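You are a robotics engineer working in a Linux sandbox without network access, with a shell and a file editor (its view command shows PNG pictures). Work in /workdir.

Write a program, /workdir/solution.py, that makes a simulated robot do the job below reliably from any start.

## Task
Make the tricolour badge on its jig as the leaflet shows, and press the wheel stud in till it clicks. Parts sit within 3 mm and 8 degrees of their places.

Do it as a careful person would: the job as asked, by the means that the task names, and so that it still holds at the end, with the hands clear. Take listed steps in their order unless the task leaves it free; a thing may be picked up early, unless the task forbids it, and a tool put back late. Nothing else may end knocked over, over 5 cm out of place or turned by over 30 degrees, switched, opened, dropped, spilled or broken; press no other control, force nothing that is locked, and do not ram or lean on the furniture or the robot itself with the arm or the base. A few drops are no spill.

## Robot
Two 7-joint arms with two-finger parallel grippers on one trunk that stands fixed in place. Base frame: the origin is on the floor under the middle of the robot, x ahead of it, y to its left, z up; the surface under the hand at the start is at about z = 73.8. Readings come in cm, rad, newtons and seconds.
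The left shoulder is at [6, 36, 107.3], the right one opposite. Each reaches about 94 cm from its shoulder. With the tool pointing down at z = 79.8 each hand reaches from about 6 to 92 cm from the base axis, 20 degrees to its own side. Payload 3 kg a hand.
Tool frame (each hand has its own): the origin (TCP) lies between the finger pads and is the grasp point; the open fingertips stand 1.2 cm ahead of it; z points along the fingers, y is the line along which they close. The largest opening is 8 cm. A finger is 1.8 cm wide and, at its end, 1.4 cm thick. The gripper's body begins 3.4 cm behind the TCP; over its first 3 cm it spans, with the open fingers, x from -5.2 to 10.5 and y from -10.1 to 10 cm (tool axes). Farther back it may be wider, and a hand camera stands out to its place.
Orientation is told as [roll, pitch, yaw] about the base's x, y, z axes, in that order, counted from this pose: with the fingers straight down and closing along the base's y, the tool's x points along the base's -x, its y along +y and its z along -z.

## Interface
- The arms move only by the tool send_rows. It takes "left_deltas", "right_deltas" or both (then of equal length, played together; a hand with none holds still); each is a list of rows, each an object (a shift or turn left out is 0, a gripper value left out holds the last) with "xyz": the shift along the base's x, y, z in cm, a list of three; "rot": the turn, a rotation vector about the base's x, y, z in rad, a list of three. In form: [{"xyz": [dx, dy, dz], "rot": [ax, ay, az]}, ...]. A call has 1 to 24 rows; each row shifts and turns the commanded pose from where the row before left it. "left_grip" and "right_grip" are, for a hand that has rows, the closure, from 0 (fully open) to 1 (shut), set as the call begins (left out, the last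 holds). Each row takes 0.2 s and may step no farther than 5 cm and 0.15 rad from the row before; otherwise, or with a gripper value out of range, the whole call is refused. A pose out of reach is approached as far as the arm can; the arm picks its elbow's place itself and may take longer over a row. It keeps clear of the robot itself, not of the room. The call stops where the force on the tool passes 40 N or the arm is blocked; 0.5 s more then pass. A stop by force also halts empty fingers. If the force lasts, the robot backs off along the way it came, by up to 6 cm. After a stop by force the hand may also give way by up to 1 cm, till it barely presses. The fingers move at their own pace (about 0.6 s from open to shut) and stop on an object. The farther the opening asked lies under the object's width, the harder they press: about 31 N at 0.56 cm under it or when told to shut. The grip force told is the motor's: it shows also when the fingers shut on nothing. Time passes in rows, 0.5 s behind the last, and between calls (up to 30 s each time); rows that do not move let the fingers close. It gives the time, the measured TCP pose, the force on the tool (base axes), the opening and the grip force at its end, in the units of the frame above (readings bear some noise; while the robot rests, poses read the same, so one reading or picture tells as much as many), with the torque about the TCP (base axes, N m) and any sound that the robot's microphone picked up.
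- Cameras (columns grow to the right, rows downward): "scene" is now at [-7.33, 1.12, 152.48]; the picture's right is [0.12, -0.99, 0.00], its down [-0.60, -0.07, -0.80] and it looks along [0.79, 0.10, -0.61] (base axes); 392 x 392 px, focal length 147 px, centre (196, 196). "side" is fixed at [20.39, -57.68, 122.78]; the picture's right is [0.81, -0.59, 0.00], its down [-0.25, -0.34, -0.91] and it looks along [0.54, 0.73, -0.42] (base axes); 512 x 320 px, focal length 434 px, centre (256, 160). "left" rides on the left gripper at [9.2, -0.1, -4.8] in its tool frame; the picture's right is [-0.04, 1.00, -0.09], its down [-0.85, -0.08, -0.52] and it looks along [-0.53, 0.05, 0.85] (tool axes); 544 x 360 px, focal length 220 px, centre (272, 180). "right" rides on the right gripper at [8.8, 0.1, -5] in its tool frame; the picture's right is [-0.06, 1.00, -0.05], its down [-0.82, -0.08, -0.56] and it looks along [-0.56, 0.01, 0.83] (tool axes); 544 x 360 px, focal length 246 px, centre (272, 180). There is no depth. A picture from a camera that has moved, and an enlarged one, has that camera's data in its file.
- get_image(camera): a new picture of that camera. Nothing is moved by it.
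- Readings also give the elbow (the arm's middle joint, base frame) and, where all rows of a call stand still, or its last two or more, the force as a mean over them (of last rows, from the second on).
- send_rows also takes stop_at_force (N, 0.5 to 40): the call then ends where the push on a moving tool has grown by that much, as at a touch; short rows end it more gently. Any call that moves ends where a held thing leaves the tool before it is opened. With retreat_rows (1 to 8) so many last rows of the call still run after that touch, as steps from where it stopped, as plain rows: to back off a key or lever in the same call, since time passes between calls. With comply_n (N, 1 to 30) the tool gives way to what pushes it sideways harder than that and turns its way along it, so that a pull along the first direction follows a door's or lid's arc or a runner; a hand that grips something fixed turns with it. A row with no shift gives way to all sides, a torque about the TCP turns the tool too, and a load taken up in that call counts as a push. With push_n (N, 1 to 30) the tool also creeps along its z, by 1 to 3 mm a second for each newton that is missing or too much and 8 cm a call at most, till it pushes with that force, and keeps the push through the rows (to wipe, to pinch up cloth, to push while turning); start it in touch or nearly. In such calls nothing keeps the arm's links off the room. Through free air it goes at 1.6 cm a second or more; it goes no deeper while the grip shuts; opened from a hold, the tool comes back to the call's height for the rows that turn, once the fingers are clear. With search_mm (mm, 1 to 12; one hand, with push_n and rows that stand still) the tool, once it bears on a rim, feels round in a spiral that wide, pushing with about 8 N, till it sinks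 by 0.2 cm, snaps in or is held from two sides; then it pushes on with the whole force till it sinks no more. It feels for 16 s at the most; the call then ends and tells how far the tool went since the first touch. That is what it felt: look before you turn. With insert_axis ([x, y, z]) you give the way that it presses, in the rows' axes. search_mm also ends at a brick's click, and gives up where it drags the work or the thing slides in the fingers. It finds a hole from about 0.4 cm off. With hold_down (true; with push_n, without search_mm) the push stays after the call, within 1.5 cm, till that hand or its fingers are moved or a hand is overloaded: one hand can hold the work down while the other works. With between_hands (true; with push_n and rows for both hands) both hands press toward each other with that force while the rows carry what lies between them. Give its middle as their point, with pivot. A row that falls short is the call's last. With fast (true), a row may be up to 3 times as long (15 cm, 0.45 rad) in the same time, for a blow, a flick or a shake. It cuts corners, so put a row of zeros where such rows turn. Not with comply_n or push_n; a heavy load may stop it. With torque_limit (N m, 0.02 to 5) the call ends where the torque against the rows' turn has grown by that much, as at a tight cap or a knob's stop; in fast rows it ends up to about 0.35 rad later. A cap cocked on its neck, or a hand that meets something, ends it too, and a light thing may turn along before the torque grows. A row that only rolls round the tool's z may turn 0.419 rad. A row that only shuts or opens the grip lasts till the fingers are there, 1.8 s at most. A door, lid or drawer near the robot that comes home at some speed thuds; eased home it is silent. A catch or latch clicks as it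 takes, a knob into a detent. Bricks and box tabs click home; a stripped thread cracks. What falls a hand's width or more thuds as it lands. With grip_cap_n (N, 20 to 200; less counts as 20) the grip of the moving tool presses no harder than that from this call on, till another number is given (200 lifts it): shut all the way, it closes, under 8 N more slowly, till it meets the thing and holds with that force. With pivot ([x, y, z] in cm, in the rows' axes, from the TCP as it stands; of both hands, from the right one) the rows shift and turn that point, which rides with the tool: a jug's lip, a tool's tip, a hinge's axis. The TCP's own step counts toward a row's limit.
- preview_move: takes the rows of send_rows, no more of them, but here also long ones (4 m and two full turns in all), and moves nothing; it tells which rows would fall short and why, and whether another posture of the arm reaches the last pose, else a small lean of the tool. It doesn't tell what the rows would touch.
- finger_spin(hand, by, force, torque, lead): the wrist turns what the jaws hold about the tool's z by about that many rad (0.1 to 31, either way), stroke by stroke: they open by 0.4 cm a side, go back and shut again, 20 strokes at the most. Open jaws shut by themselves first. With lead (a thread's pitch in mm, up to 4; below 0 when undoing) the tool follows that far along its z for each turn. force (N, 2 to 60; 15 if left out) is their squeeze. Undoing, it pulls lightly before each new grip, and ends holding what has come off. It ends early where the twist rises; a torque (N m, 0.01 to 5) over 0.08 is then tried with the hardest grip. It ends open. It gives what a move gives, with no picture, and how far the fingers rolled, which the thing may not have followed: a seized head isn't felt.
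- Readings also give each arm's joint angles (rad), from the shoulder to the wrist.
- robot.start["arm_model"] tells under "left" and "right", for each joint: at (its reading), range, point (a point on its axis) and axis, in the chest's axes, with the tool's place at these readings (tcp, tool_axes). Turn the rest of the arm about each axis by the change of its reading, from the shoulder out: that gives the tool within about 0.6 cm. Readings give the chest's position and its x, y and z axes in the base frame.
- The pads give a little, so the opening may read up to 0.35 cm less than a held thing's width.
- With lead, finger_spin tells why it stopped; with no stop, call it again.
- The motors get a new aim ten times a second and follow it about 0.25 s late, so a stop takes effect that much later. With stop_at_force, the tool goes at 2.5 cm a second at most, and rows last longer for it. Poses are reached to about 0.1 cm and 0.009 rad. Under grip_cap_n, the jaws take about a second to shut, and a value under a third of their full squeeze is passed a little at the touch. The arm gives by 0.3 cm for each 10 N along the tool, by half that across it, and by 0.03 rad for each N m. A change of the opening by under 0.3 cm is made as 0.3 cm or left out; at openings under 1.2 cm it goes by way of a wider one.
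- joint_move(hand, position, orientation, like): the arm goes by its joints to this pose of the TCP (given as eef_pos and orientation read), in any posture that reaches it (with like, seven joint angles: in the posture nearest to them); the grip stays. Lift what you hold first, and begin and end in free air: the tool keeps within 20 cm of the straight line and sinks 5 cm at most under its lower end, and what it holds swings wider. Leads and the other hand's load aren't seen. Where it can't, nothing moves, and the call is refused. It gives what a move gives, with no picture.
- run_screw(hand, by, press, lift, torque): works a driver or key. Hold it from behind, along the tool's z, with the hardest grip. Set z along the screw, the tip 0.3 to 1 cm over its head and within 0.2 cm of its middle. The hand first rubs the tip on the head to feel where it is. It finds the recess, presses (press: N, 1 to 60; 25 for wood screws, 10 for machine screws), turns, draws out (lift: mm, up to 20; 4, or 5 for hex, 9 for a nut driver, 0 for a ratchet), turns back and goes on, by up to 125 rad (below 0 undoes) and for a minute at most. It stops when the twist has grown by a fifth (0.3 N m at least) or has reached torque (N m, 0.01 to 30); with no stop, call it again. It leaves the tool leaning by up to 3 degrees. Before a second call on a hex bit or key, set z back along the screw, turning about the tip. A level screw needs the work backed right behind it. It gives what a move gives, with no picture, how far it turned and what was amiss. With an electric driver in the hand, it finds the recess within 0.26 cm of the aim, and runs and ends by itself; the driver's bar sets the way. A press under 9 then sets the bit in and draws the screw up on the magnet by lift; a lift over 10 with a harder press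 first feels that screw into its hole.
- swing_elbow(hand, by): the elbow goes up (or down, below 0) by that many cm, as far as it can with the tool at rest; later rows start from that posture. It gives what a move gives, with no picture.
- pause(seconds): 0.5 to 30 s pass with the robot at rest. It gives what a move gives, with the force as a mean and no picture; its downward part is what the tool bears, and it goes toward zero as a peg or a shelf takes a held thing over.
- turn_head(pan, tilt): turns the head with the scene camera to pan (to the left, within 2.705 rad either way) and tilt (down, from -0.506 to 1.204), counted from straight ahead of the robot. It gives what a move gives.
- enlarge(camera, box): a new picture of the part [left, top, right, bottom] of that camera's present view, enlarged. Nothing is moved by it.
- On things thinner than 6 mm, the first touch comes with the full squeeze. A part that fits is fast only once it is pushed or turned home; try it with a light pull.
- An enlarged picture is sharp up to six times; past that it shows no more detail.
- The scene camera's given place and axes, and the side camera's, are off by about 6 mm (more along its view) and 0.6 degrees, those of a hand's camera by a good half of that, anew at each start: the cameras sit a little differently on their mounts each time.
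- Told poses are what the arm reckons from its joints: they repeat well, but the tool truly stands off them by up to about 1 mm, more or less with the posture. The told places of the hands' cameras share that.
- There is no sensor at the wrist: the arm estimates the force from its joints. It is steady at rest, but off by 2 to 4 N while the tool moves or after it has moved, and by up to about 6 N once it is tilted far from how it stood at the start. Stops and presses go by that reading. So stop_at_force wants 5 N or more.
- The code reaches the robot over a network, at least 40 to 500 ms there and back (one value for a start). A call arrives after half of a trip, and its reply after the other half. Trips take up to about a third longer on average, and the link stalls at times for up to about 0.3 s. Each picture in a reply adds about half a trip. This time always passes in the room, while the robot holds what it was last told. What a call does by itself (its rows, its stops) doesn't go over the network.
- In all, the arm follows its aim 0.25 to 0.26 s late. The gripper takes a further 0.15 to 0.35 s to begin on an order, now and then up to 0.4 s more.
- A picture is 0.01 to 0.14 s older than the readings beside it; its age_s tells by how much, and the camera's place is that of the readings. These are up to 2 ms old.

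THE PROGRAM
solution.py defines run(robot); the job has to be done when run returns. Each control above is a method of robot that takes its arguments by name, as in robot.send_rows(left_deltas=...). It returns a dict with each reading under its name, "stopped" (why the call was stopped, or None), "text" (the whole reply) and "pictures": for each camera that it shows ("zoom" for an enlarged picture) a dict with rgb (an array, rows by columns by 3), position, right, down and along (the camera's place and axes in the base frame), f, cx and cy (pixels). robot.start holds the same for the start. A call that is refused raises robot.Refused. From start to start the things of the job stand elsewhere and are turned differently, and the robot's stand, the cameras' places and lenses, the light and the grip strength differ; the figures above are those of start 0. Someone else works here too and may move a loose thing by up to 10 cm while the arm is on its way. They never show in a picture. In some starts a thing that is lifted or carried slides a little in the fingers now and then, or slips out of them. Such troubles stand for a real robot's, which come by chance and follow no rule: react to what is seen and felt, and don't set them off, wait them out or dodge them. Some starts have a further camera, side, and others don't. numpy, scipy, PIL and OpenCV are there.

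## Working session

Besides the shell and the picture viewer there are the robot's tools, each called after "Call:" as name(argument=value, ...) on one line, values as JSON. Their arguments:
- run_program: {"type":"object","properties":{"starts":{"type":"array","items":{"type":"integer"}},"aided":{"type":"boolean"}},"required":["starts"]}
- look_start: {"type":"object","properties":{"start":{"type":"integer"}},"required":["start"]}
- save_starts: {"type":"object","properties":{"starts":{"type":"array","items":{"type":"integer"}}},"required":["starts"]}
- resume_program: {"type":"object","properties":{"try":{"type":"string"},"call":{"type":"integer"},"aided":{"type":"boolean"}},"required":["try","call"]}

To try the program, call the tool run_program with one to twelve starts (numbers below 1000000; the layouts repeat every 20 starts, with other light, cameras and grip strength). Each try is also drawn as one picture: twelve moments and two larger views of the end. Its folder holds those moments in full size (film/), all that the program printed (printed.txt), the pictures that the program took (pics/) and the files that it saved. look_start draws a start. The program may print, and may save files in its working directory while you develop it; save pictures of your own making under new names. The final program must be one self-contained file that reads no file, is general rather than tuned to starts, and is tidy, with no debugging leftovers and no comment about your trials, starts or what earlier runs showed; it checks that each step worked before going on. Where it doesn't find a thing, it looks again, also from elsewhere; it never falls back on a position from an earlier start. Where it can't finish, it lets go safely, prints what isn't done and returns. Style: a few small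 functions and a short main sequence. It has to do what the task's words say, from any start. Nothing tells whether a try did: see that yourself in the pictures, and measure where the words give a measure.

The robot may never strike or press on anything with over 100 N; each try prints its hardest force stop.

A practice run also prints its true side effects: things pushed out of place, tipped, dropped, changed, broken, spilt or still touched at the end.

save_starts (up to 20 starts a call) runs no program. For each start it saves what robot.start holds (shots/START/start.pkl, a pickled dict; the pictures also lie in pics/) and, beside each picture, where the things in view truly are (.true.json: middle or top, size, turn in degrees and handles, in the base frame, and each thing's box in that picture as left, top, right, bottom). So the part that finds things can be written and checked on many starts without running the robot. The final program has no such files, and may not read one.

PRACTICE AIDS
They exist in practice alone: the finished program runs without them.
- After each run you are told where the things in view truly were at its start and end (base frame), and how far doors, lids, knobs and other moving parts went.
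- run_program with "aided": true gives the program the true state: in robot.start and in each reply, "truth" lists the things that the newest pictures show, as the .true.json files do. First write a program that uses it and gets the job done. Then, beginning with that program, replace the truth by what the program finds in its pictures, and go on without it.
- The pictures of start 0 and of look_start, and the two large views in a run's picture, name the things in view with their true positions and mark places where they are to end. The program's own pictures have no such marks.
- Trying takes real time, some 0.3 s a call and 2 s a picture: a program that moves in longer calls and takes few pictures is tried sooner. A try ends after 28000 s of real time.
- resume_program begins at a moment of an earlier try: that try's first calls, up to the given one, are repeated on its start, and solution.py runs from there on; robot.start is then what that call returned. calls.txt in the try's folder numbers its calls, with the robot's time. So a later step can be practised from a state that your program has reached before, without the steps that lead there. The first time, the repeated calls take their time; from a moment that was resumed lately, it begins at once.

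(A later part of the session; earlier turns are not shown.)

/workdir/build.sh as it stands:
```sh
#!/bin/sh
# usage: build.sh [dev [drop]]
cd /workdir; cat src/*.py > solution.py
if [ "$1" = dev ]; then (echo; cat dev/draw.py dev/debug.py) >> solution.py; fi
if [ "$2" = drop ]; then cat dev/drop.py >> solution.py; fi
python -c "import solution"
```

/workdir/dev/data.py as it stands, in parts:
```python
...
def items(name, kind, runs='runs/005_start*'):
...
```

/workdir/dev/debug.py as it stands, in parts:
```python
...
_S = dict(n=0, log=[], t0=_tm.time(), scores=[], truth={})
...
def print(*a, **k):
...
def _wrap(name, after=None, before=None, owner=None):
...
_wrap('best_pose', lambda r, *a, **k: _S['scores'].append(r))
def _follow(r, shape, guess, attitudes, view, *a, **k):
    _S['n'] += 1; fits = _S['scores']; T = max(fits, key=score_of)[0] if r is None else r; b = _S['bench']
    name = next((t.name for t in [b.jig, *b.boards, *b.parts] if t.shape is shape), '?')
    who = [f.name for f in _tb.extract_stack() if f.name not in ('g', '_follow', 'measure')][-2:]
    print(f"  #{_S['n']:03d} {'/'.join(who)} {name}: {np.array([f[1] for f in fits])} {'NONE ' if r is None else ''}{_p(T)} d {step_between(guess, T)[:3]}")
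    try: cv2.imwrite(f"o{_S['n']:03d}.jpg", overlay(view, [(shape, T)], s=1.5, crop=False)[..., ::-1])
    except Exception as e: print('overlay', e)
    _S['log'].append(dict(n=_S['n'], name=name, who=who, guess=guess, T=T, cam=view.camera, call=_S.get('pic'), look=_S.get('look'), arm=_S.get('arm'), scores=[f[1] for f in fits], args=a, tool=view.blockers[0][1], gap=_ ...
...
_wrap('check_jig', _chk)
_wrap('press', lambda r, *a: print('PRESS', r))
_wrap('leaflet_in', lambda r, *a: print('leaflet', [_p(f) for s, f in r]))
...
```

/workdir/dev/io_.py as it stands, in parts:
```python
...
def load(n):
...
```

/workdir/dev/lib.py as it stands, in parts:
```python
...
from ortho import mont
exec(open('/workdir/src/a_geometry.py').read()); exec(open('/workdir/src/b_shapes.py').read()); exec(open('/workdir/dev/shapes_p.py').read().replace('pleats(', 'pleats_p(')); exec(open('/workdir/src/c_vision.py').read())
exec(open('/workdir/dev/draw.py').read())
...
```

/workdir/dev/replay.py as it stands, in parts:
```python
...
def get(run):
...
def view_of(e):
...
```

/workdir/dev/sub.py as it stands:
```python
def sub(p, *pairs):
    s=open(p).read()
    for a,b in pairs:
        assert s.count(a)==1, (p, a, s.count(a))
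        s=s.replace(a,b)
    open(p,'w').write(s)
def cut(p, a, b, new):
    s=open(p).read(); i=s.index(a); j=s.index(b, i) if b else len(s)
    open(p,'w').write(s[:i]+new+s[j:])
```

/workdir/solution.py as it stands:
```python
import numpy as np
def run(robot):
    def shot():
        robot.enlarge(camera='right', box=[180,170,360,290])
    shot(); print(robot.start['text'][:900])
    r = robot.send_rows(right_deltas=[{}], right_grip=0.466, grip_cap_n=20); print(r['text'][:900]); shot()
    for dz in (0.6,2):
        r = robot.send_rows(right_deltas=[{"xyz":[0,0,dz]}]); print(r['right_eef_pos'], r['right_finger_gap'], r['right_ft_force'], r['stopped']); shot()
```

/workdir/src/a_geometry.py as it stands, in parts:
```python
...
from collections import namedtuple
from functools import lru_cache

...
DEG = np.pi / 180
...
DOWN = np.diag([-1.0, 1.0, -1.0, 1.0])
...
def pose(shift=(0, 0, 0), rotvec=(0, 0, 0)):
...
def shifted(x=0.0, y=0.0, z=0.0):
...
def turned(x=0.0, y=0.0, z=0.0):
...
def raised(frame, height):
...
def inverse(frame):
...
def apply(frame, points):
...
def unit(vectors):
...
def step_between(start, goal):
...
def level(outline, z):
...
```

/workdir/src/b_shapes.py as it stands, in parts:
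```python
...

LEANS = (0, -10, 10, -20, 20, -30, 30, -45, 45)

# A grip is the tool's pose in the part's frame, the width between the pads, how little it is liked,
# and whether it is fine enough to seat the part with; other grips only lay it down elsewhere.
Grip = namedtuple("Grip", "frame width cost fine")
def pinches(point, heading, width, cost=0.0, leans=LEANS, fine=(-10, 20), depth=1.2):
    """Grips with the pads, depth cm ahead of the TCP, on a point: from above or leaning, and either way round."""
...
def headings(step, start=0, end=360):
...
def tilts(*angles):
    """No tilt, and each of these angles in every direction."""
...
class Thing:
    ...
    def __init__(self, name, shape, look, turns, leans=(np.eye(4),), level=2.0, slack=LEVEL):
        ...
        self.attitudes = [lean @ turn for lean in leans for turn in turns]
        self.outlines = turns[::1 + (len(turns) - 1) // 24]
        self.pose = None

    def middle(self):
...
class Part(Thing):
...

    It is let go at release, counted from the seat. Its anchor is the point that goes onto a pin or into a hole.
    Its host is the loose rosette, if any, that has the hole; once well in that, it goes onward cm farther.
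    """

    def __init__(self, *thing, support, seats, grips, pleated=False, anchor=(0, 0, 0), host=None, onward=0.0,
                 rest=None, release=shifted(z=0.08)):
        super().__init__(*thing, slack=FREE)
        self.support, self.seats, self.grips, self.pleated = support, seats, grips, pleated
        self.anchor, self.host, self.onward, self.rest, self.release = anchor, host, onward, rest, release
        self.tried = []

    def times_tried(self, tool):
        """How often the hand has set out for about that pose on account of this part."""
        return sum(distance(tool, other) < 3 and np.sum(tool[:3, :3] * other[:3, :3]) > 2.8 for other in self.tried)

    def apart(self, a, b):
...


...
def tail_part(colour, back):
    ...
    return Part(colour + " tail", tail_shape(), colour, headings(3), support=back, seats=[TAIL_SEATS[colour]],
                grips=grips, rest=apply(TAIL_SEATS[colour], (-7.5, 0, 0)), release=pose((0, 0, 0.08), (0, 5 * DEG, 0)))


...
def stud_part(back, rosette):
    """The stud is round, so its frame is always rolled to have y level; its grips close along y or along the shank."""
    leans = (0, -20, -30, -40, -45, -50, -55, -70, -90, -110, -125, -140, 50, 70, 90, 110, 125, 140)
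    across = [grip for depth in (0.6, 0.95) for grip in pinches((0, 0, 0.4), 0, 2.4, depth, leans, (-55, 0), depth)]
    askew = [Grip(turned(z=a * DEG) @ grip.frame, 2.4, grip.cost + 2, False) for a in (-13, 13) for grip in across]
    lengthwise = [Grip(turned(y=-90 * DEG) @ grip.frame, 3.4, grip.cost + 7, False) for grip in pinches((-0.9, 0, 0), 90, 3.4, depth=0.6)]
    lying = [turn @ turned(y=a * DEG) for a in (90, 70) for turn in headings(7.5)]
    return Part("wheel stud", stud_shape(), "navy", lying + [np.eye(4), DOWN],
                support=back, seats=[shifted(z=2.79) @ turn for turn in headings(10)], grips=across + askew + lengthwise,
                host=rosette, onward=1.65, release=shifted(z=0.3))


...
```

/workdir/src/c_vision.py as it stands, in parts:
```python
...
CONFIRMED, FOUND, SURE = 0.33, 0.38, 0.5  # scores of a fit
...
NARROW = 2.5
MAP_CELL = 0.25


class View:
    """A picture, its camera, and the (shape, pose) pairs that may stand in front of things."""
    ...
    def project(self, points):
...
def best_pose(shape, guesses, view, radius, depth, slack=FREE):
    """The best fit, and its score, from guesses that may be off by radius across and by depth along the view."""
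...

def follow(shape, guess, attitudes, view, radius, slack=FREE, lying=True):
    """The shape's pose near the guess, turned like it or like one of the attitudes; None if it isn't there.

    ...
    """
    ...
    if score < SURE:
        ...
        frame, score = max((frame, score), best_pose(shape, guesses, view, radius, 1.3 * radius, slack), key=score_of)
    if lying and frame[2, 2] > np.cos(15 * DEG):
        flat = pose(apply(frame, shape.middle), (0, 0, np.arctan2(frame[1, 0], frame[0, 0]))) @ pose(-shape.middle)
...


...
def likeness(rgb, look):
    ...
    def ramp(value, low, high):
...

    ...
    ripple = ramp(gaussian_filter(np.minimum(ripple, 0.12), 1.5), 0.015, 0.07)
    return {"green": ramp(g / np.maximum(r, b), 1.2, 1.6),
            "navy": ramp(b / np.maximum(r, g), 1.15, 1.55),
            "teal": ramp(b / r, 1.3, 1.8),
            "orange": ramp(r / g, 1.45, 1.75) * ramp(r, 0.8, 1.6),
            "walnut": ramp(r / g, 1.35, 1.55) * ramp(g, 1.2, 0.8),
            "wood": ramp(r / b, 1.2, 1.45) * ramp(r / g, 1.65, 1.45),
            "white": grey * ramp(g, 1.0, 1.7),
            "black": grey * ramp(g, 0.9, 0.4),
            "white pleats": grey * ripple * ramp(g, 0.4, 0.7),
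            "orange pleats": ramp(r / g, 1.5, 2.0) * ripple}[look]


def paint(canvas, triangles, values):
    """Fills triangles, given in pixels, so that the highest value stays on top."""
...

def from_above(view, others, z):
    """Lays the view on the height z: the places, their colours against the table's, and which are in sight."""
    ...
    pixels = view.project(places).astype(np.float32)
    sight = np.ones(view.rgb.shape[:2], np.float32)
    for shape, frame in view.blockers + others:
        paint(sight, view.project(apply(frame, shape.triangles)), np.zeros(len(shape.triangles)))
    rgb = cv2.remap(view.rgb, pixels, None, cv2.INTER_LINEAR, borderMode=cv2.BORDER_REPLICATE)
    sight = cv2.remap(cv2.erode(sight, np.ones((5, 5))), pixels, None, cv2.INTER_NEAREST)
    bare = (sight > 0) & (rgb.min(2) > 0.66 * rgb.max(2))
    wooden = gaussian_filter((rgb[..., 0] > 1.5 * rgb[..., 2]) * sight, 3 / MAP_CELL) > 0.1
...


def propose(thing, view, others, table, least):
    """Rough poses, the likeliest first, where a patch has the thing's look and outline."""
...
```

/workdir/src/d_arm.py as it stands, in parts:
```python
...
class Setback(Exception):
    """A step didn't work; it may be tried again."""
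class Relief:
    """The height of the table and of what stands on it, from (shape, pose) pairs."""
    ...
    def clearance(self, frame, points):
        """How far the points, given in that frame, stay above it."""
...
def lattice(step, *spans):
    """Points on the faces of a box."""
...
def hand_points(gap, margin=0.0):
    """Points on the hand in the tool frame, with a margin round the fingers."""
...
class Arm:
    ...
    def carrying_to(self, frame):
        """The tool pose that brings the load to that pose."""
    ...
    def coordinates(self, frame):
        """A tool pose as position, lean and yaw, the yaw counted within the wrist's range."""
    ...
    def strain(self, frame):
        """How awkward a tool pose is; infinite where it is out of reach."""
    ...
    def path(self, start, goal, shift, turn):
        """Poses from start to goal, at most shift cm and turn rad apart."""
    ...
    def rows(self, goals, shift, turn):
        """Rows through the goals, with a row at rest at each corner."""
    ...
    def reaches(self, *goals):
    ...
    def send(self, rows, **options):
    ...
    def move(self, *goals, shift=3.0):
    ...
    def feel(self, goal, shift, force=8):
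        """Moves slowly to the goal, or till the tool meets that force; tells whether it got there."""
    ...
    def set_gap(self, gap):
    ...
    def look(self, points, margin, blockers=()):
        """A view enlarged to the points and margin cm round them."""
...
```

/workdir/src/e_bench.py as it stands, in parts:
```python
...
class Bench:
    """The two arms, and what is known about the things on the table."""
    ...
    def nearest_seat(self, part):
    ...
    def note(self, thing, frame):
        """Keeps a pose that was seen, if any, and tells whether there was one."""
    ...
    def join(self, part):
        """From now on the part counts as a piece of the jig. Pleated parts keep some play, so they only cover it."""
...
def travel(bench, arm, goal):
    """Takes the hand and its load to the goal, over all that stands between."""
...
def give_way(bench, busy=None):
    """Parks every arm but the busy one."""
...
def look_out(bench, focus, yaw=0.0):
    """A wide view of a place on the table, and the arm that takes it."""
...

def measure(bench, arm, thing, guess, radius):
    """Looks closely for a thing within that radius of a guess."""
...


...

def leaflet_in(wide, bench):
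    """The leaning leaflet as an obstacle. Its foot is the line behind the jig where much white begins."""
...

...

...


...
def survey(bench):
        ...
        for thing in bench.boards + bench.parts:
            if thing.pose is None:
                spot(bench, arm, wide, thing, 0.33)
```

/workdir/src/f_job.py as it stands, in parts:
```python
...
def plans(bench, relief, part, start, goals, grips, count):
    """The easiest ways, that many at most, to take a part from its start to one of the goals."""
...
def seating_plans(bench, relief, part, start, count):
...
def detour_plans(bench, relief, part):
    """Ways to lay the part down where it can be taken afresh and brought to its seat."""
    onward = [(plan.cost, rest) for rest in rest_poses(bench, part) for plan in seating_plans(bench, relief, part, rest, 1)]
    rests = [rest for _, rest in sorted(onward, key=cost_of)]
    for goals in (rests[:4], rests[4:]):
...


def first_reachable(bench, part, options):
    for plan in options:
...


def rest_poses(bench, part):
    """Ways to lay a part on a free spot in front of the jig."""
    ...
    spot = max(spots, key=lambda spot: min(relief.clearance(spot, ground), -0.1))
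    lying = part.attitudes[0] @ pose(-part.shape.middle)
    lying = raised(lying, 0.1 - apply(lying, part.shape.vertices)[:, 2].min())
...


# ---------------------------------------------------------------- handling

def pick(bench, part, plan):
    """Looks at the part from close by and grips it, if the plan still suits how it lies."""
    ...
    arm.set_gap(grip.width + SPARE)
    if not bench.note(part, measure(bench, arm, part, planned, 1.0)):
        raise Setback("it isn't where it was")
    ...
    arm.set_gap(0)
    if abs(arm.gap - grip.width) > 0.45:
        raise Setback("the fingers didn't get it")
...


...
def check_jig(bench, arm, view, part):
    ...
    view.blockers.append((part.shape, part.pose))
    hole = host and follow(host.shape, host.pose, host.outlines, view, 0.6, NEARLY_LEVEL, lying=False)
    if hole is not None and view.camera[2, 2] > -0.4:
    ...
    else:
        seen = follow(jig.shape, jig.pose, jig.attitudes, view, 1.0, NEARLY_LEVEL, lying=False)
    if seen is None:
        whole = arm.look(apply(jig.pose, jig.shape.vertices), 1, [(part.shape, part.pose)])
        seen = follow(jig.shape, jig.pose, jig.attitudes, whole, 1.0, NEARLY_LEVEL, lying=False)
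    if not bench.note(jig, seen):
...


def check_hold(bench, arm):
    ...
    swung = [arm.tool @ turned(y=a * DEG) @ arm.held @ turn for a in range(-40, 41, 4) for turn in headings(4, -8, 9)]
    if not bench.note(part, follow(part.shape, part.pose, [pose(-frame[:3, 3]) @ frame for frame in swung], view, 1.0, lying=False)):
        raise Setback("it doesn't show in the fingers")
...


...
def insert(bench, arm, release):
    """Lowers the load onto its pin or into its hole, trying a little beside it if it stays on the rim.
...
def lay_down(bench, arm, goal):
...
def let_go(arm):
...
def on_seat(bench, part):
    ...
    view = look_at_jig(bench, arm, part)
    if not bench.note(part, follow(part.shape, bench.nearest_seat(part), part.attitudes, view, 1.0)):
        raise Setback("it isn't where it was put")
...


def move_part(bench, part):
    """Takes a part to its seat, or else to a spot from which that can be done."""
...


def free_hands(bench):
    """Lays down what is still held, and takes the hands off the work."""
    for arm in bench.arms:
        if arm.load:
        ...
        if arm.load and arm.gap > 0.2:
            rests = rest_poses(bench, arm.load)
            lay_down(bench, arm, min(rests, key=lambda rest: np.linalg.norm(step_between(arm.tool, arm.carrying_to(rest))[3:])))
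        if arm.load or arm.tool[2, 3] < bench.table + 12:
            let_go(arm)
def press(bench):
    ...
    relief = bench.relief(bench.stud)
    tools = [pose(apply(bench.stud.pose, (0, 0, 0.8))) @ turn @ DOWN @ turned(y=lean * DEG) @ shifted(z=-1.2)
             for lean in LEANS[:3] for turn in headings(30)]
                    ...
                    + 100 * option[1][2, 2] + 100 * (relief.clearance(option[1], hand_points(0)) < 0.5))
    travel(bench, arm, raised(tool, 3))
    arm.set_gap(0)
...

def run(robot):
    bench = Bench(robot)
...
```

```bash
cd /workdir && cp -r src dev/src_v2 && python - <<'E'
exec(open('dev/sub.py').read())
# ---- shapes
sub('src/b_shapes.py',
('''LEANS = (0, -10, 10, -20, 20, -30, 30, -45, 45)
''','''LEANS = (0, -10, 10, -20, 20, -30, 30, -45, 45)
OVERTURNED = pose((0, 0, 0.7), (np.pi, 0, 0))
'''),
('''        self.outlines = turns[::1 + (len(turns) - 1) // 24]
''','''        self.outlines = turns[::1 + (len(turns) - 1) // 24]
        self.tumbled = []
'''),
('''    Its host is the loose rosette, if any, that has the hole; once well in that, it goes onward cm farther.
    """

    def __init__(self, *thing, support, seats, grips, pleated=False, anchor=(0, 0, 0), host=None, onward=0.0,
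                 rest=None, release=shifted(z=0.08)):
        super().__init__(*thing, slack=FREE)
''','''    Its host is the loose rosette, if any, that has the hole; once well in that, it goes onward cm farther.
    After a fall it may lie in one of its tumbled attitudes; on its face it is taken by one of its back grips.
    """

    def __init__(self, name, shape, look, turns, *leans, support, seats, grips, has_face=True, pleated=False,
                 anchor=(0, 0, 0), host=None, onward=0.0, rest=None, release=shifted(z=0.08)):
        super().__init__(name, shape, look, turns, *leans, slack=FREE)
        sides = [np.eye(4), OVERTURNED][:1 + has_face]
        self.tumbled = [[lean @ turn @ side for lean in tilts(12, 24, 38) for turn in turns] for side in sides]
        self.back_grips = [Grip(side @ grip.frame, grip.width, grip.cost + 12 * grip.frame[2, 0], False)
                           for grip in grips for side in sides[1:]]
'''),
('''                grips=grips, rest=apply''','''                grips=grips, has_face=False, rest=apply'''),
('''    askew = [Grip(turned(z=a * DEG) @ grip.frame, 2.4, grip.cost + 2, False) for a in (-13, 13) for grip in across]
    lengthwise = [Grip(turned(y=-90 * DEG) @ grip.frame, 3.4, grip.cost + 7, False) for grip in pinches((-0.9, 0, 0), 90, 3.4, depth=0.6)]
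''','''    askew = [Grip(shifted(z=z) @ turned(y=-70 * DEG) @ grip.frame, width, grip.cost + 6, False)
             for heading, z, width in ((-25, 0.4, 2.5), (25, 0.4, 2.5), (-45, 0.4, 2.7), (45, 0.4, 2.7), (90, -0.8, 3.6))
             for grip in pinches((0, 0, 0), heading, width, abs(heading) / 45, depth=0.7)]
'''),
('''grips=across + askew + lengthwise,
                host=rosette''','''grips=across + askew,
                has_face=False, host=rosette'''),
('''its grips close along y or along the shank."""''','''its fine grips close along y."""'''))
# ---- vision
cut('src/c_vision.py','def follow(','    if lying and','''def follow(shape, guess, view, radius, *groups, slack=FREE, lying=True):
    """The shape's pose near the guess, turned like it or like an attitude from the groups; None if it isn't there.

    What is lying counts as level unless a tilt fits the picture clearly better.
    """
    frame, score = best_pose(shape, [guess], view, radius, radius, slack)
    for attitudes in groups:
        if score < SURE:
            guesses = [pose(apply(guess, shape.middle)) @ attitude @ pose(-shape.middle) for attitude in attitudes]
            frame, score = max((frame, score), best_pose(shape, guesses, view, radius, 1.3 * radius, slack), key=score_of)
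''')
sub('src/c_vision.py',
('''MAP_CELL = 0.25
''','''MAP_CELL = 0.25
FAINT = 0.3  # the likeness of a pleated part's plain side, and of what lies on another part
HUES = {"white": (1, 1, 1), "green": (1, 3, 1), "orange": (6, 3, 1)}
'''),
('''    return {"green": ramp(g / np.maximum(r, b), 1.2, 1.6),''','''    white, orange = grey * ramp(g, 1.0, 1.7), ramp(r / g, 1.45, 1.75) * ramp(r, 0.8, 1.6)
    return {"green": ramp(g / np.maximum(r, b), 1.2, 1.6),'''),
('''            "orange": ramp(r / g, 1.45, 1.75) * ramp(r, 0.8, 1.6),
''',''),
('''            "white": grey * ramp(g, 1.0, 1.7),
''',''),
('''            "white pleats": grey * ripple * ramp(g, 0.4, 0.7),
            "orange pleats": ramp(r / g, 1.5, 2.0) * ripple}[look]
''','''            "white": white,
            "orange": orange,
            "white pleats": np.maximum(grey * ripple * ramp(g, 0.4, 0.7), FAINT * white),
            "orange pleats": np.maximum(ramp(r / g, 1.5, 2.0) * ripple, FAINT * orange)}[look]
'''),
('''def from_above(view, others, z):''','''def silhouette(view, standing):
    """The pixels that the (shape, pose) pairs cover, as ones."""
    canvas = np.zeros(view.rgb.shape[:2], np.float32)
    for shape, frame in standing:
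        paint(canvas, view.project(apply(frame, shape.triangles)), np.ones(len(shape.triangles)))
    return canvas


def has_its_hue(thing, frame, view):
    """Tells a part from its look-alikes of other colours."""
    inside = silhouette(view, [(thing.shape, frame)]) > silhouette(view, view.blockers)
    hue, seen = thing.look.split()[0], unit(view.rgb[inside]).sum(0)
    return hue not in HUES or hue == max(HUES, key=lambda name: unit(HUES[name]) @ seen)


def from_above(view, others, z):'''),
('''    sight = np.ones(view.rgb.shape[:2], np.float32)
    for shape, frame in view.blockers + others:
        paint(sight, view.project(apply(frame, shape.triangles)), np.zeros(len(shape.triangles)))
''','''    sight = (1 - silhouette(view, view.blockers)) * np.maximum(1 - silhouette(view, others), FAINT)
'''),
('''(sight > 0) & (rgb.min''','''(sight > FAINT) & (rgb.min'''))
# ---- bench
cut('src/e_bench.py','def measure(','def leaflet_in','''def measure(bench, arm, thing, guess, radius, tumbled=()):
    """Looks closely for a thing within that radius of a guess, and tells whether it is there."""
    view = arm.look(apply(guess, thing.shape.vertices), radius)
    frame = follow(thing.shape, guess, view, radius, thing.attitudes, *tumbled, slack=thing.slack)
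    return frame is not None and has_its_hue(thing, frame, view) and bench.note(thing, frame)


def candidates(bench, wide, thing, least):
    """Rough poses where a wide view is at least that much like the thing."""
    rivals = bench.parts + bench.boards if thing in bench.boards else bench.parts
    others = [(other.shape, other.pose) for other in rivals if other is not thing and other.pose is not None]
    return propose(thing, wide, others, bench.table, least)


def find(bench, thing):
    """Looks for a thing where it was, then from more and more places."""
    centre = np.array([66.0, 1.0]) if bench.jig.pose is None else bench.jig.middle()[:2]
    places = [centre + step for step in ((0, 0), (0, 20), (0, -20), (-16, 0), (-8, 36), (-8, -36))]
    if thing.pose is not None:
        places.insert(0, thing.middle()[:2])
    for yaw, focus in itertools.product((0, 0.6), places):
        arm, wide = look_out(bench, focus, -yaw * np.sign(focus[1]))
        if focus is places[0] and thing.pose is not None and measure(bench, arm, thing, thing.pose, 3, thing.tumbled):
            return
        near = [guess for guess in candidates(bench, wide, thing, FAINT / 3)
                if np.linalg.norm(apply(guess, thing.shape.middle)[:2] - focus) < 22]
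        if any(measure(bench, arm, thing, guess, 1.8, thing.tumbled) for guess in near[:3]):
            return
    raise Setback(f"the {thing.name} is nowhere to be seen")


''')
sub('src/e_bench.py',('''            if thing.pose is None:
                spot(bench, arm, wide, thing, 0.33)
''','''            for guess in itertools.islice(candidates(bench, wide, thing, 1.1 * FAINT), 3 * (thing.pose is None)):
                if measure(bench, arm, thing, guess, 1.8):
                    break
'''))
# ---- job
sub('src/f_job.py',
('''    if not bench.note(part, measure(bench, arm, part, planned, 1.0)):''','''    if not measure(bench, arm, part, planned, 1.0):'''),
('''    if abs(arm.gap - grip.width) > 0.45:''','''    if abs(arm.gap - grip.width) > (0.45 if grip.fine else 0.5 * grip.width):'''),
('''follow(host.shape, host.pose, host.outlines, view, 0.6, NEARLY_LEVEL, lying=False)''','''follow(host.shape, host.pose, view, 0.6, host.outlines, slack=NEARLY_LEVEL, lying=False)'''),
('''follow(jig.shape, jig.pose, jig.attitudes, view, 1.0, NEARLY_LEVEL, lying=False)''','''follow(jig.shape, jig.pose, view, 1.0, jig.attitudes, slack=NEARLY_LEVEL, lying=False)'''),
('''follow(jig.shape, jig.pose, jig.attitudes, whole, 1.0, NEARLY_LEVEL, lying=False)''','''follow(jig.shape, jig.pose, whole, 1.0, jig.attitudes, slack=NEARLY_LEVEL, lying=False)'''),
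('''follow(part.shape, part.pose, [pose(-frame[:3, 3]) @ frame for frame in swung], view, 1.0, lying=False)''','''follow(part.shape, part.pose, view, 1.0, [pose(-frame[:3, 3]) @ frame for frame in swung], lying=False)'''),
('''follow(part.shape, bench.nearest_seat(part), part.attitudes, view, 1.0)''','''follow(part.shape, bench.nearest_seat(part), view, 1.0, part.attitudes)'''),
('''def first_reachable(''','''def overturning_plans(bench, relief, part):
    """Ways to take a part that lies on its face, and to let it go from a level hand, tipped past its edge."""
    tools = [free_spot(bench, relief) @ turn @ shifted(z=6.2) @ DOWN @ turned(y=LEVEL_HAND) for turn in headings(30)]
    options = [plans(bench, relief, part, part.pose, [tool @ inverse(grip.frame) for tool in tools], [grip], 1) for grip in part.back_grips]
    return sorted(itertools.chain(*options), key=cost_of)[:20]


def first_reachable('''))
cut('src/f_job.py','def rest_poses','    lying = part.attitudes[0]','''def free_spot(bench, relief):
    """A bare place on the table in front of the jig."""
    ground = lattice(0.5, (-7, 7), (-7, 7), (0, 0.1))
    spots = [pose((bench.jig.middle()[0] - x, y, bench.table)) for x in (20, 24) for y in (0, -8, 8, -16, 16, -24, 24)]
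    return max(spots, key=lambda spot: min(relief.clearance(spot, ground), -0.1))


def rest_poses(bench, part):
    """Ways to lay a part on a free spot."""
    spot = free_spot(bench, bench.relief(part))
''')
cut('src/f_job.py','def move_part','def free_hands','''def fingertip_poses(bench, point, leans):
    """Arms and tool poses that set the shut fingertips on a point, the easiest first."""
    options = [(grip.cost + arm.strain(grip.frame), arm, grip.frame)
               for heading in range(0, 180, 15) for grip in pinches(point, heading, 0, leans=leans) for arm in bench.arms]
    return [(arm, tool) for cost, arm, tool in sorted(options, key=cost_of) if cost < np.inf]


def drag(bench, part):
    """Slides a part out of a tight place under the fingertips, the way that is most open."""
    relief, middle = bench.relief(part), part.middle()
    core = middle + 0.7 * (apply(part.pose, part.shape.points) - middle)
    top = middle - UP * Relief(bench.table, [(part.shape, part.pose)]).clearance(pose(middle), lattice(0.1, (-0.6, 0.6), (-0.6, 0.6), (0, 0)))

    def free_run(way):
        return next((k - 1 for k in range(1, 12) if relief.clearance(pose(k * way), core) < -0.3), 11)

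    way = max(level(arc(1, np.arange(0, 360, 5) * DEG), 0), key=lambda way: free_run(way) - 3 * way[0])
    for arm, tool in fingertip_poses(bench, top, LEANS):
        stroke = [pose(k * way) @ tool for k in range(free_run(way) + 1)]
        give_way(bench, arm)
        if all(relief.clearance(p, hand_points(0)) > -0.1 for p in stroke) and arm.reaches(raised(tool, 7), tool, stroke[-1]):
            travel(bench, arm, raised(tool, 5))
            arm.set_gap(0)
            arm.feel(tool, 0.4)
            arm.send([{}] * 4 + arm.rows([pose(free_run(way) * way) @ arm.tool], 0.6, 0.14), push_n=6)
            part.pose = pose(free_run(way) * way) @ part.pose
            arm.move(raised(arm.tool, 5))
            return
    raise Setback("no hand can get at it")


def move_part(bench, part):
    """Takes a part to its seat, or else to where that can be done from."""
    relief = bench.relief(part)
    on_face = part.back_grips and part.pose[2, 2] < 0
    direct = first_reachable(bench, part, seating_plans(bench, relief, part, part.pose, 10))
    plan = direct or first_reachable(bench, part, (overturning_plans if on_face else detour_plans)(bench, relief, part))
    if not plan:
        drag(bench, part)
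    elif pick(bench, part, plan):
        (insert if direct else lay_down)(bench, plan.arm, plan.goal)
        let_go(plan.arm)
    if not direct:
        find(bench, part)


''')
cut('src/f_job.py','''    tools = [pose(apply(bench.stud.pose''','''    travel(bench, arm, raised(tool, 3))''','''    arm, tool = max(fingertip_poses(bench, apply(bench.stud.pose, (0, 0, 0.8)), LEANS[:3]),
                    key=lambda option: (relief.clearance(option[1], hand_points(0)) > 0.5, option[1][2, 2] < -0.999))
''')
sub('src/f_job.py',('LEVEL_HAND','-90 * DEG'))
sub('dev/debug.py',('def _follow(r, shape, guess, attitudes, view, *a, **k):','def _follow(r, shape, guess, view, *a, **k):'),('args=a,','args=a[:1],'),
 ("if f.name not in ('g', '_follow', 'measure')","if f.name not in ('g', '_follow', 'measure', '<genexpr>')"),
 ("_wrap('press'","_wrap('has_its_hue', lambda r, *a: r or print('     wrong hue'))\n_wrap('drag', before=lambda b, p: print('PLAN [%d] DRAG %s cost 0' % (_S['calls'], p.name)))\n_wrap('overturning_plans', before=lambda b, r, p: print('PLAN [%d] OVERTURN %s cost 0' % (_S['calls'], p.name)))\n_wrap('press'"))
E
./build.sh dev; python - <<'E'
import sys; sys.path.insert(0,'/workdir')
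exec(open('/workdir/dev/replay.py').read())
for l in (-90,90): print(l, (DOWN@turned(y=l*DEG))[:3,0], (DOWN@turned(y=l*DEG))[:3,2])
E
ls shots | head -30 | tr '\n' ' '
```

```text
-90 [-0.  0. -1.] [ 1.  0. -0.]
90 [-0.  0.  1.] [-1.  0. -0.]
0 1 10 11 12 13 14 15 16 17 18 19 2 3 4 5 6 7 8 9 
```

```bash
cd /workdir && python - <<'E'
exec(open('dev/sub.py').read())
sub('src/f_job.py',('turned(y=-90 * DEG) for turn','turned(y=90 * DEG) for turn'),
('''            rests = rest_poses(bench, arm.load)
            lay_down(bench, arm, min(rests, key=lambda rest: np.linalg.norm(step_between(arm.tool, arm.carrying_to(rest))[3:])))
''','''            relief = bench.relief(arm.load)
            goal = free_spot(bench, relief) @ DOWN @ arm.held
            lay_down(bench, arm, raised(goal, 0.3 - relief.clearance(goal, arm.load.shape.vertices)))
'''),
('''    onward = [(plan.cost, rest) for rest in rest_poses(bench, part) for plan in seating_plans(bench, relief, part, rest, 1)]
''','''    spot, lying = free_spot(bench, relief), part.attitudes[0] @ pose(-part.shape.middle)
    rests = [spot @ turn @ raised(lying, 0.1 - apply(lying, part.shape.vertices)[:, 2].min()) for turn in headings(30)]
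    onward = [(plan.cost, rest) for rest in rests for plan in seating_plans(bench, relief, part, rest, 1)]
'''),
('''    tools = [free_spot(bench, relief) @ turn @ shifted(z=6.2) @ DOWN''','''    spot = raised(free_spot(bench, relief), 6.2)
    tools = [spot @ turn @ DOWN'''),
('''def run(robot):''','''def withdraw(bench):
    for _ in range(3):
        with suppress(Setback):
            free_hands(bench)
            give_way(bench)
            return
    print("Not done: the hands aren't back home.")


def run(robot):'''),
('''    free_hands(bench)
    give_way(bench)
''','''    withdraw(bench)
'''))
cut('src/f_job.py','def rest_poses','# ---------------------------------------------------------------- handling','')
sub('src/a_geometry.py',('from functools','from contextlib import suppress\nfrom functools'))
E
cat > dev/offline.py <<'E'
exec(open('/workdir/dev/replay.py').read())
import types, time
def bench_of(run, upto=9999):
    L = get(run); d = L[1]['dir']
    start = pickle.load(open(f"/workdir/shots/{int(d.split('start')[1]) % 20}/start.pkl", 'rb'))
    b = Bench(types.SimpleNamespace(start=start))
    pics = sorted(glob.glob(d+'/pics/*_zoom.png'), key=lambda p: int(os.path.basename(p).split('_')[0]))
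    for n, e in L.items():
        if n > upto: break
        for p, (nm, o) in list(zip(b.parts, e['on_jig'][1:]))[len(b.on_jig)-1:]:
            p.pose = b.jig.pose @ o; b.join(p)
        if max(e['scores']) < FOUND: continue
        c = [t for t in [b.jig, *b.boards, *b.parts] if t.name == e['name']]
        t = next((t for t in c if (t.pose is None if 'survey' in str(e['who']) else t not in b.on_jig)), c[0])
        b.note(t, e['T'].copy())
        if n == 1: b.scenery += leaflet_in(View(load(pics[e['look']])), b)
    return b, L
def show(ps, part):
    for r in list(ps)[:6]: print(r.arm.name, round(r.cost, 2), r.grip.width, 'pick', r.arm.coordinates(part.pose @ r.grip.frame), 'place', r.arm.coordinates(r.goal @ r.grip.frame))
E
cat > /tmp/t.py <<'E'
exec(open('/workdir/dev/offline.py').read())
b,L=bench_of('014_start28',115); t=time.time()
print(b.stud.pose); show(detour_plans(b,b.relief(b.stud),b.stud),b.stud); print(time.time()-t)
b,L=bench_of('014_start26',110); p=b.parts[-2]
for n in (111,119):
    t=time.time(); v=view_of(L[n])
    print([round(best_pose(p.shape,[pose(apply(L[n]['guess'], p.shape.middle)) @ a @ pose(-p.shape.middle) for a in g],v,3,3.9)[1],2) for g in p.tumbled])
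    f=follow(p.shape,L[n]['guess'],v,3,p.attitudes,*p.tumbled); print(f, has_its_hue(p,f,v), time.time()-t)
b.note(p,f); t=time.time(); show(overturning_plans(b,b.relief(p),p),p); print(time.time()-t)
E
python /tmp/t.py
```

```text
[[ 0.26  0.64  0.72 87.06]
 [-0.22  0.76 -0.61 -7.23]
 [-0.94  0.    0.34 75.97]
 [ 0.    0.    0.    1.  ]]
0.4744844436645508
[np.float64(0.33), np.float64(0.63)]
[[ 0.98  0.19  0.   75.27]
 [ 0.19 -0.98 -0.   -7.34]
 [ 0.    0.   -1.   81.03]
 [ 0.    0.    0.    1.  ]] True 5.532824516296387
[np.float64(0.31), np.float64(0.63)]
[[ 0.98  0.19  0.   75.32]
 [ 0.19 -0.98 -0.   -7.39]
 [ 0.    0.   -1.   81.01]
 [ 0.    0.    0.    1.  ]] True 5.6670660972595215
right -5.46 3.7 pick [75.47 -8.22 81.51  0.77  0.14  1.76] place [49.07  0.   80.73 -1.36 -0.79  2.09]
right -4.9 3.7 pick [75.68 -8.15 81.51  0.7   0.34  2.02] place [49.07 -0.   80.73 -1.36 -0.79  2.09]
right -4.13 3.7 pick [75.43 -7.97 81.5   0.51  0.09  1.76] place [49.07  0.   80.73 -1.36 -0.79  2.09]
right -3.93 3.7 pick [75.58 -7.93 81.5   0.47  0.22  2.02] place [49.07  0.   80.73 -1.36 -0.79  2.09]
right -3.73 3.7 pick [75.43 -7.97 81.7   0.51  0.09  1.76] place [49.07  0.   80.73 -1.36 -0.79  2.09]
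right -3.54 3.7 pick [75.58 -7.92 81.7   0.47  0.22  2.02] place [49.07  0.   80.73 -1.36 -0.79  2.09]
0.5488717555999756
```

```bash
cd /workdir && cat > /tmp/t.py <<'E'
exec(open('/workdir/dev/offline.py').read())
b,L=bench_of('014_start28',115); p=b.stud; R=b.relief(p); print(b.table, b.scenery[0][1][:3,3])
for g in p.grips:
    for a in b.arms:
        t=p.pose@g.frame
        if a.strain(t)<np.inf and t[2,2]<-0.5:
            H=hand_points(g.width+SPARE,0.1); P=apply(t,H)
            c,r=np.clip(np.rint((P[:,:2]-R.CORNER)/R.CELL).astype(int),0,R.SIZE-1).T; d=P[:,2]-R.heights[r,c]; k=d.argmin()
            print(a.name,g.width,round(a.strain(t),2),a.coordinates(t),round(d[k],2),H[k],P[k])
E
python /tmp/t.py
```

```text
74.92239417212062 [89.27 13.26 74.9 ]
right 2.5 0.74 [86.87 -7.34 76.6  -0.2  -0.76 -0.26] -4.05 [10.9 -2.2 -4.1] [76.05 -6.7  71.8 ]
right 2.5 0.84 [86.87 -7.34 76.6  -0.2  -0.76  2.88] -0.52 [-5.4   1.53 -3.6 ] [80.33 -7.17 75.33]
right 2.7 0.83 [87.   -7.5  76.71  0.05 -0.52  0.09] -1.03 [10.9  -0.44 -4.1 ] [75.59 -8.92 74.82]
right 2.7 1.17 [87.   -7.5  76.71  0.05 -0.52  3.23] -0.69 [10.9   1.32 -4.1 ] [94.48 -8.2  85.71]
right 2.7 0.44 [86.85 -7.52 76.6   0.07 -0.78  0.09] -4.05 [10.9  -0.44 -4.1 ] [76.32 -8.86 71.8 ]
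right 2.7 0.79 [86.85 -7.52 76.6   0.07 -0.78  3.23] -0.52 [-5.4  -1.53 -3.6 ] [80.38 -6.53 75.34]
right 3.6 0.88 [86.26 -7.01 76.3   0.4  -0.34  0.87] -3.49 [12.8  -0.44 -6.  ] [ 77.52 -18.07  75.1 ]
right 3.6 0.47 [86.17 -7.13 76.19  0.6  -0.51  0.87] -6.68 [12.8  -0.44 -6.75] [ 77.59 -17.98  71.91]
```

```bash
cd /workdir && python - <<'E'
exec(open('dev/sub.py').read())
sub('src/b_shapes.py',('LEANS = (0, -10, 10, -20, 20, -30, 30, -45, 45)','LEANS = (0, -10, 10, -20, 20, -27, 27, -33, 33, -39, 39, -45, 45)'),
('''    askew = [Grip(shifted(z=z) @ turned(y=-70 * DEG) @ grip.frame, width, grip.cost + 6, False)
             for heading, z, width in ((-25, 0.4, 2.5), (25, 0.4, 2.5), (-45, 0.4, 2.7), (45, 0.4, 2.7), (90, -0.8, 3.6))
             for grip in pinches((0, 0, 0), heading, width, abs(heading) / 45, depth=0.7)]
''','''    askew = [Grip(shifted(z=z) @ turned(y=-70 * DEG) @ grip.frame, width, grip.cost, False)
             for heading, z, width in ((20, 0.4, 2.5), (35, 0.4, 2.6), (48, 0.4, 2.8), (70, -0.7, 3.7), (90, -0.8, 3.6))
             for side in (1, -1) for grip in pinches((0, 0, 0), side * heading, width, 6 + heading / 45, depth=0.7)]
'''))
E
cat > /tmp/t.py <<'E'
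exec(open('/workdir/dev/offline.py').read())
b,L=bench_of('014_start28',115); t=time.time()
show(detour_plans(b,b.relief(b.stud),b.stud),b.stud); print(time.time()-t)
E
python /tmp/t.py; ./build.sh dev
```

```text
right 10.47 2.6 pick [86.97 -7.44 76.69 -0.05 -0.57  3.05] place [53.06  1.15 76.88 -0.04  0.34 -0.49]
right 11.1 2.6 pick [86.91 -7.43 76.65 -0.06 -0.68  3.05] place [53.12  1.12 76.86  0.01  0.44 -0.5 ]
right 9.61 2.6 pick [86.97 -7.44 76.69 -0.05 -0.57  3.05] place [53.89 -1.15 76.88  0.04 -0.34  2.65]
right 10.23 2.6 pick [86.91 -7.43 76.65 -0.06 -0.68  3.05] place [53.83 -1.12 76.86 -0.01 -0.44  2.64]
0.5351901054382324
```

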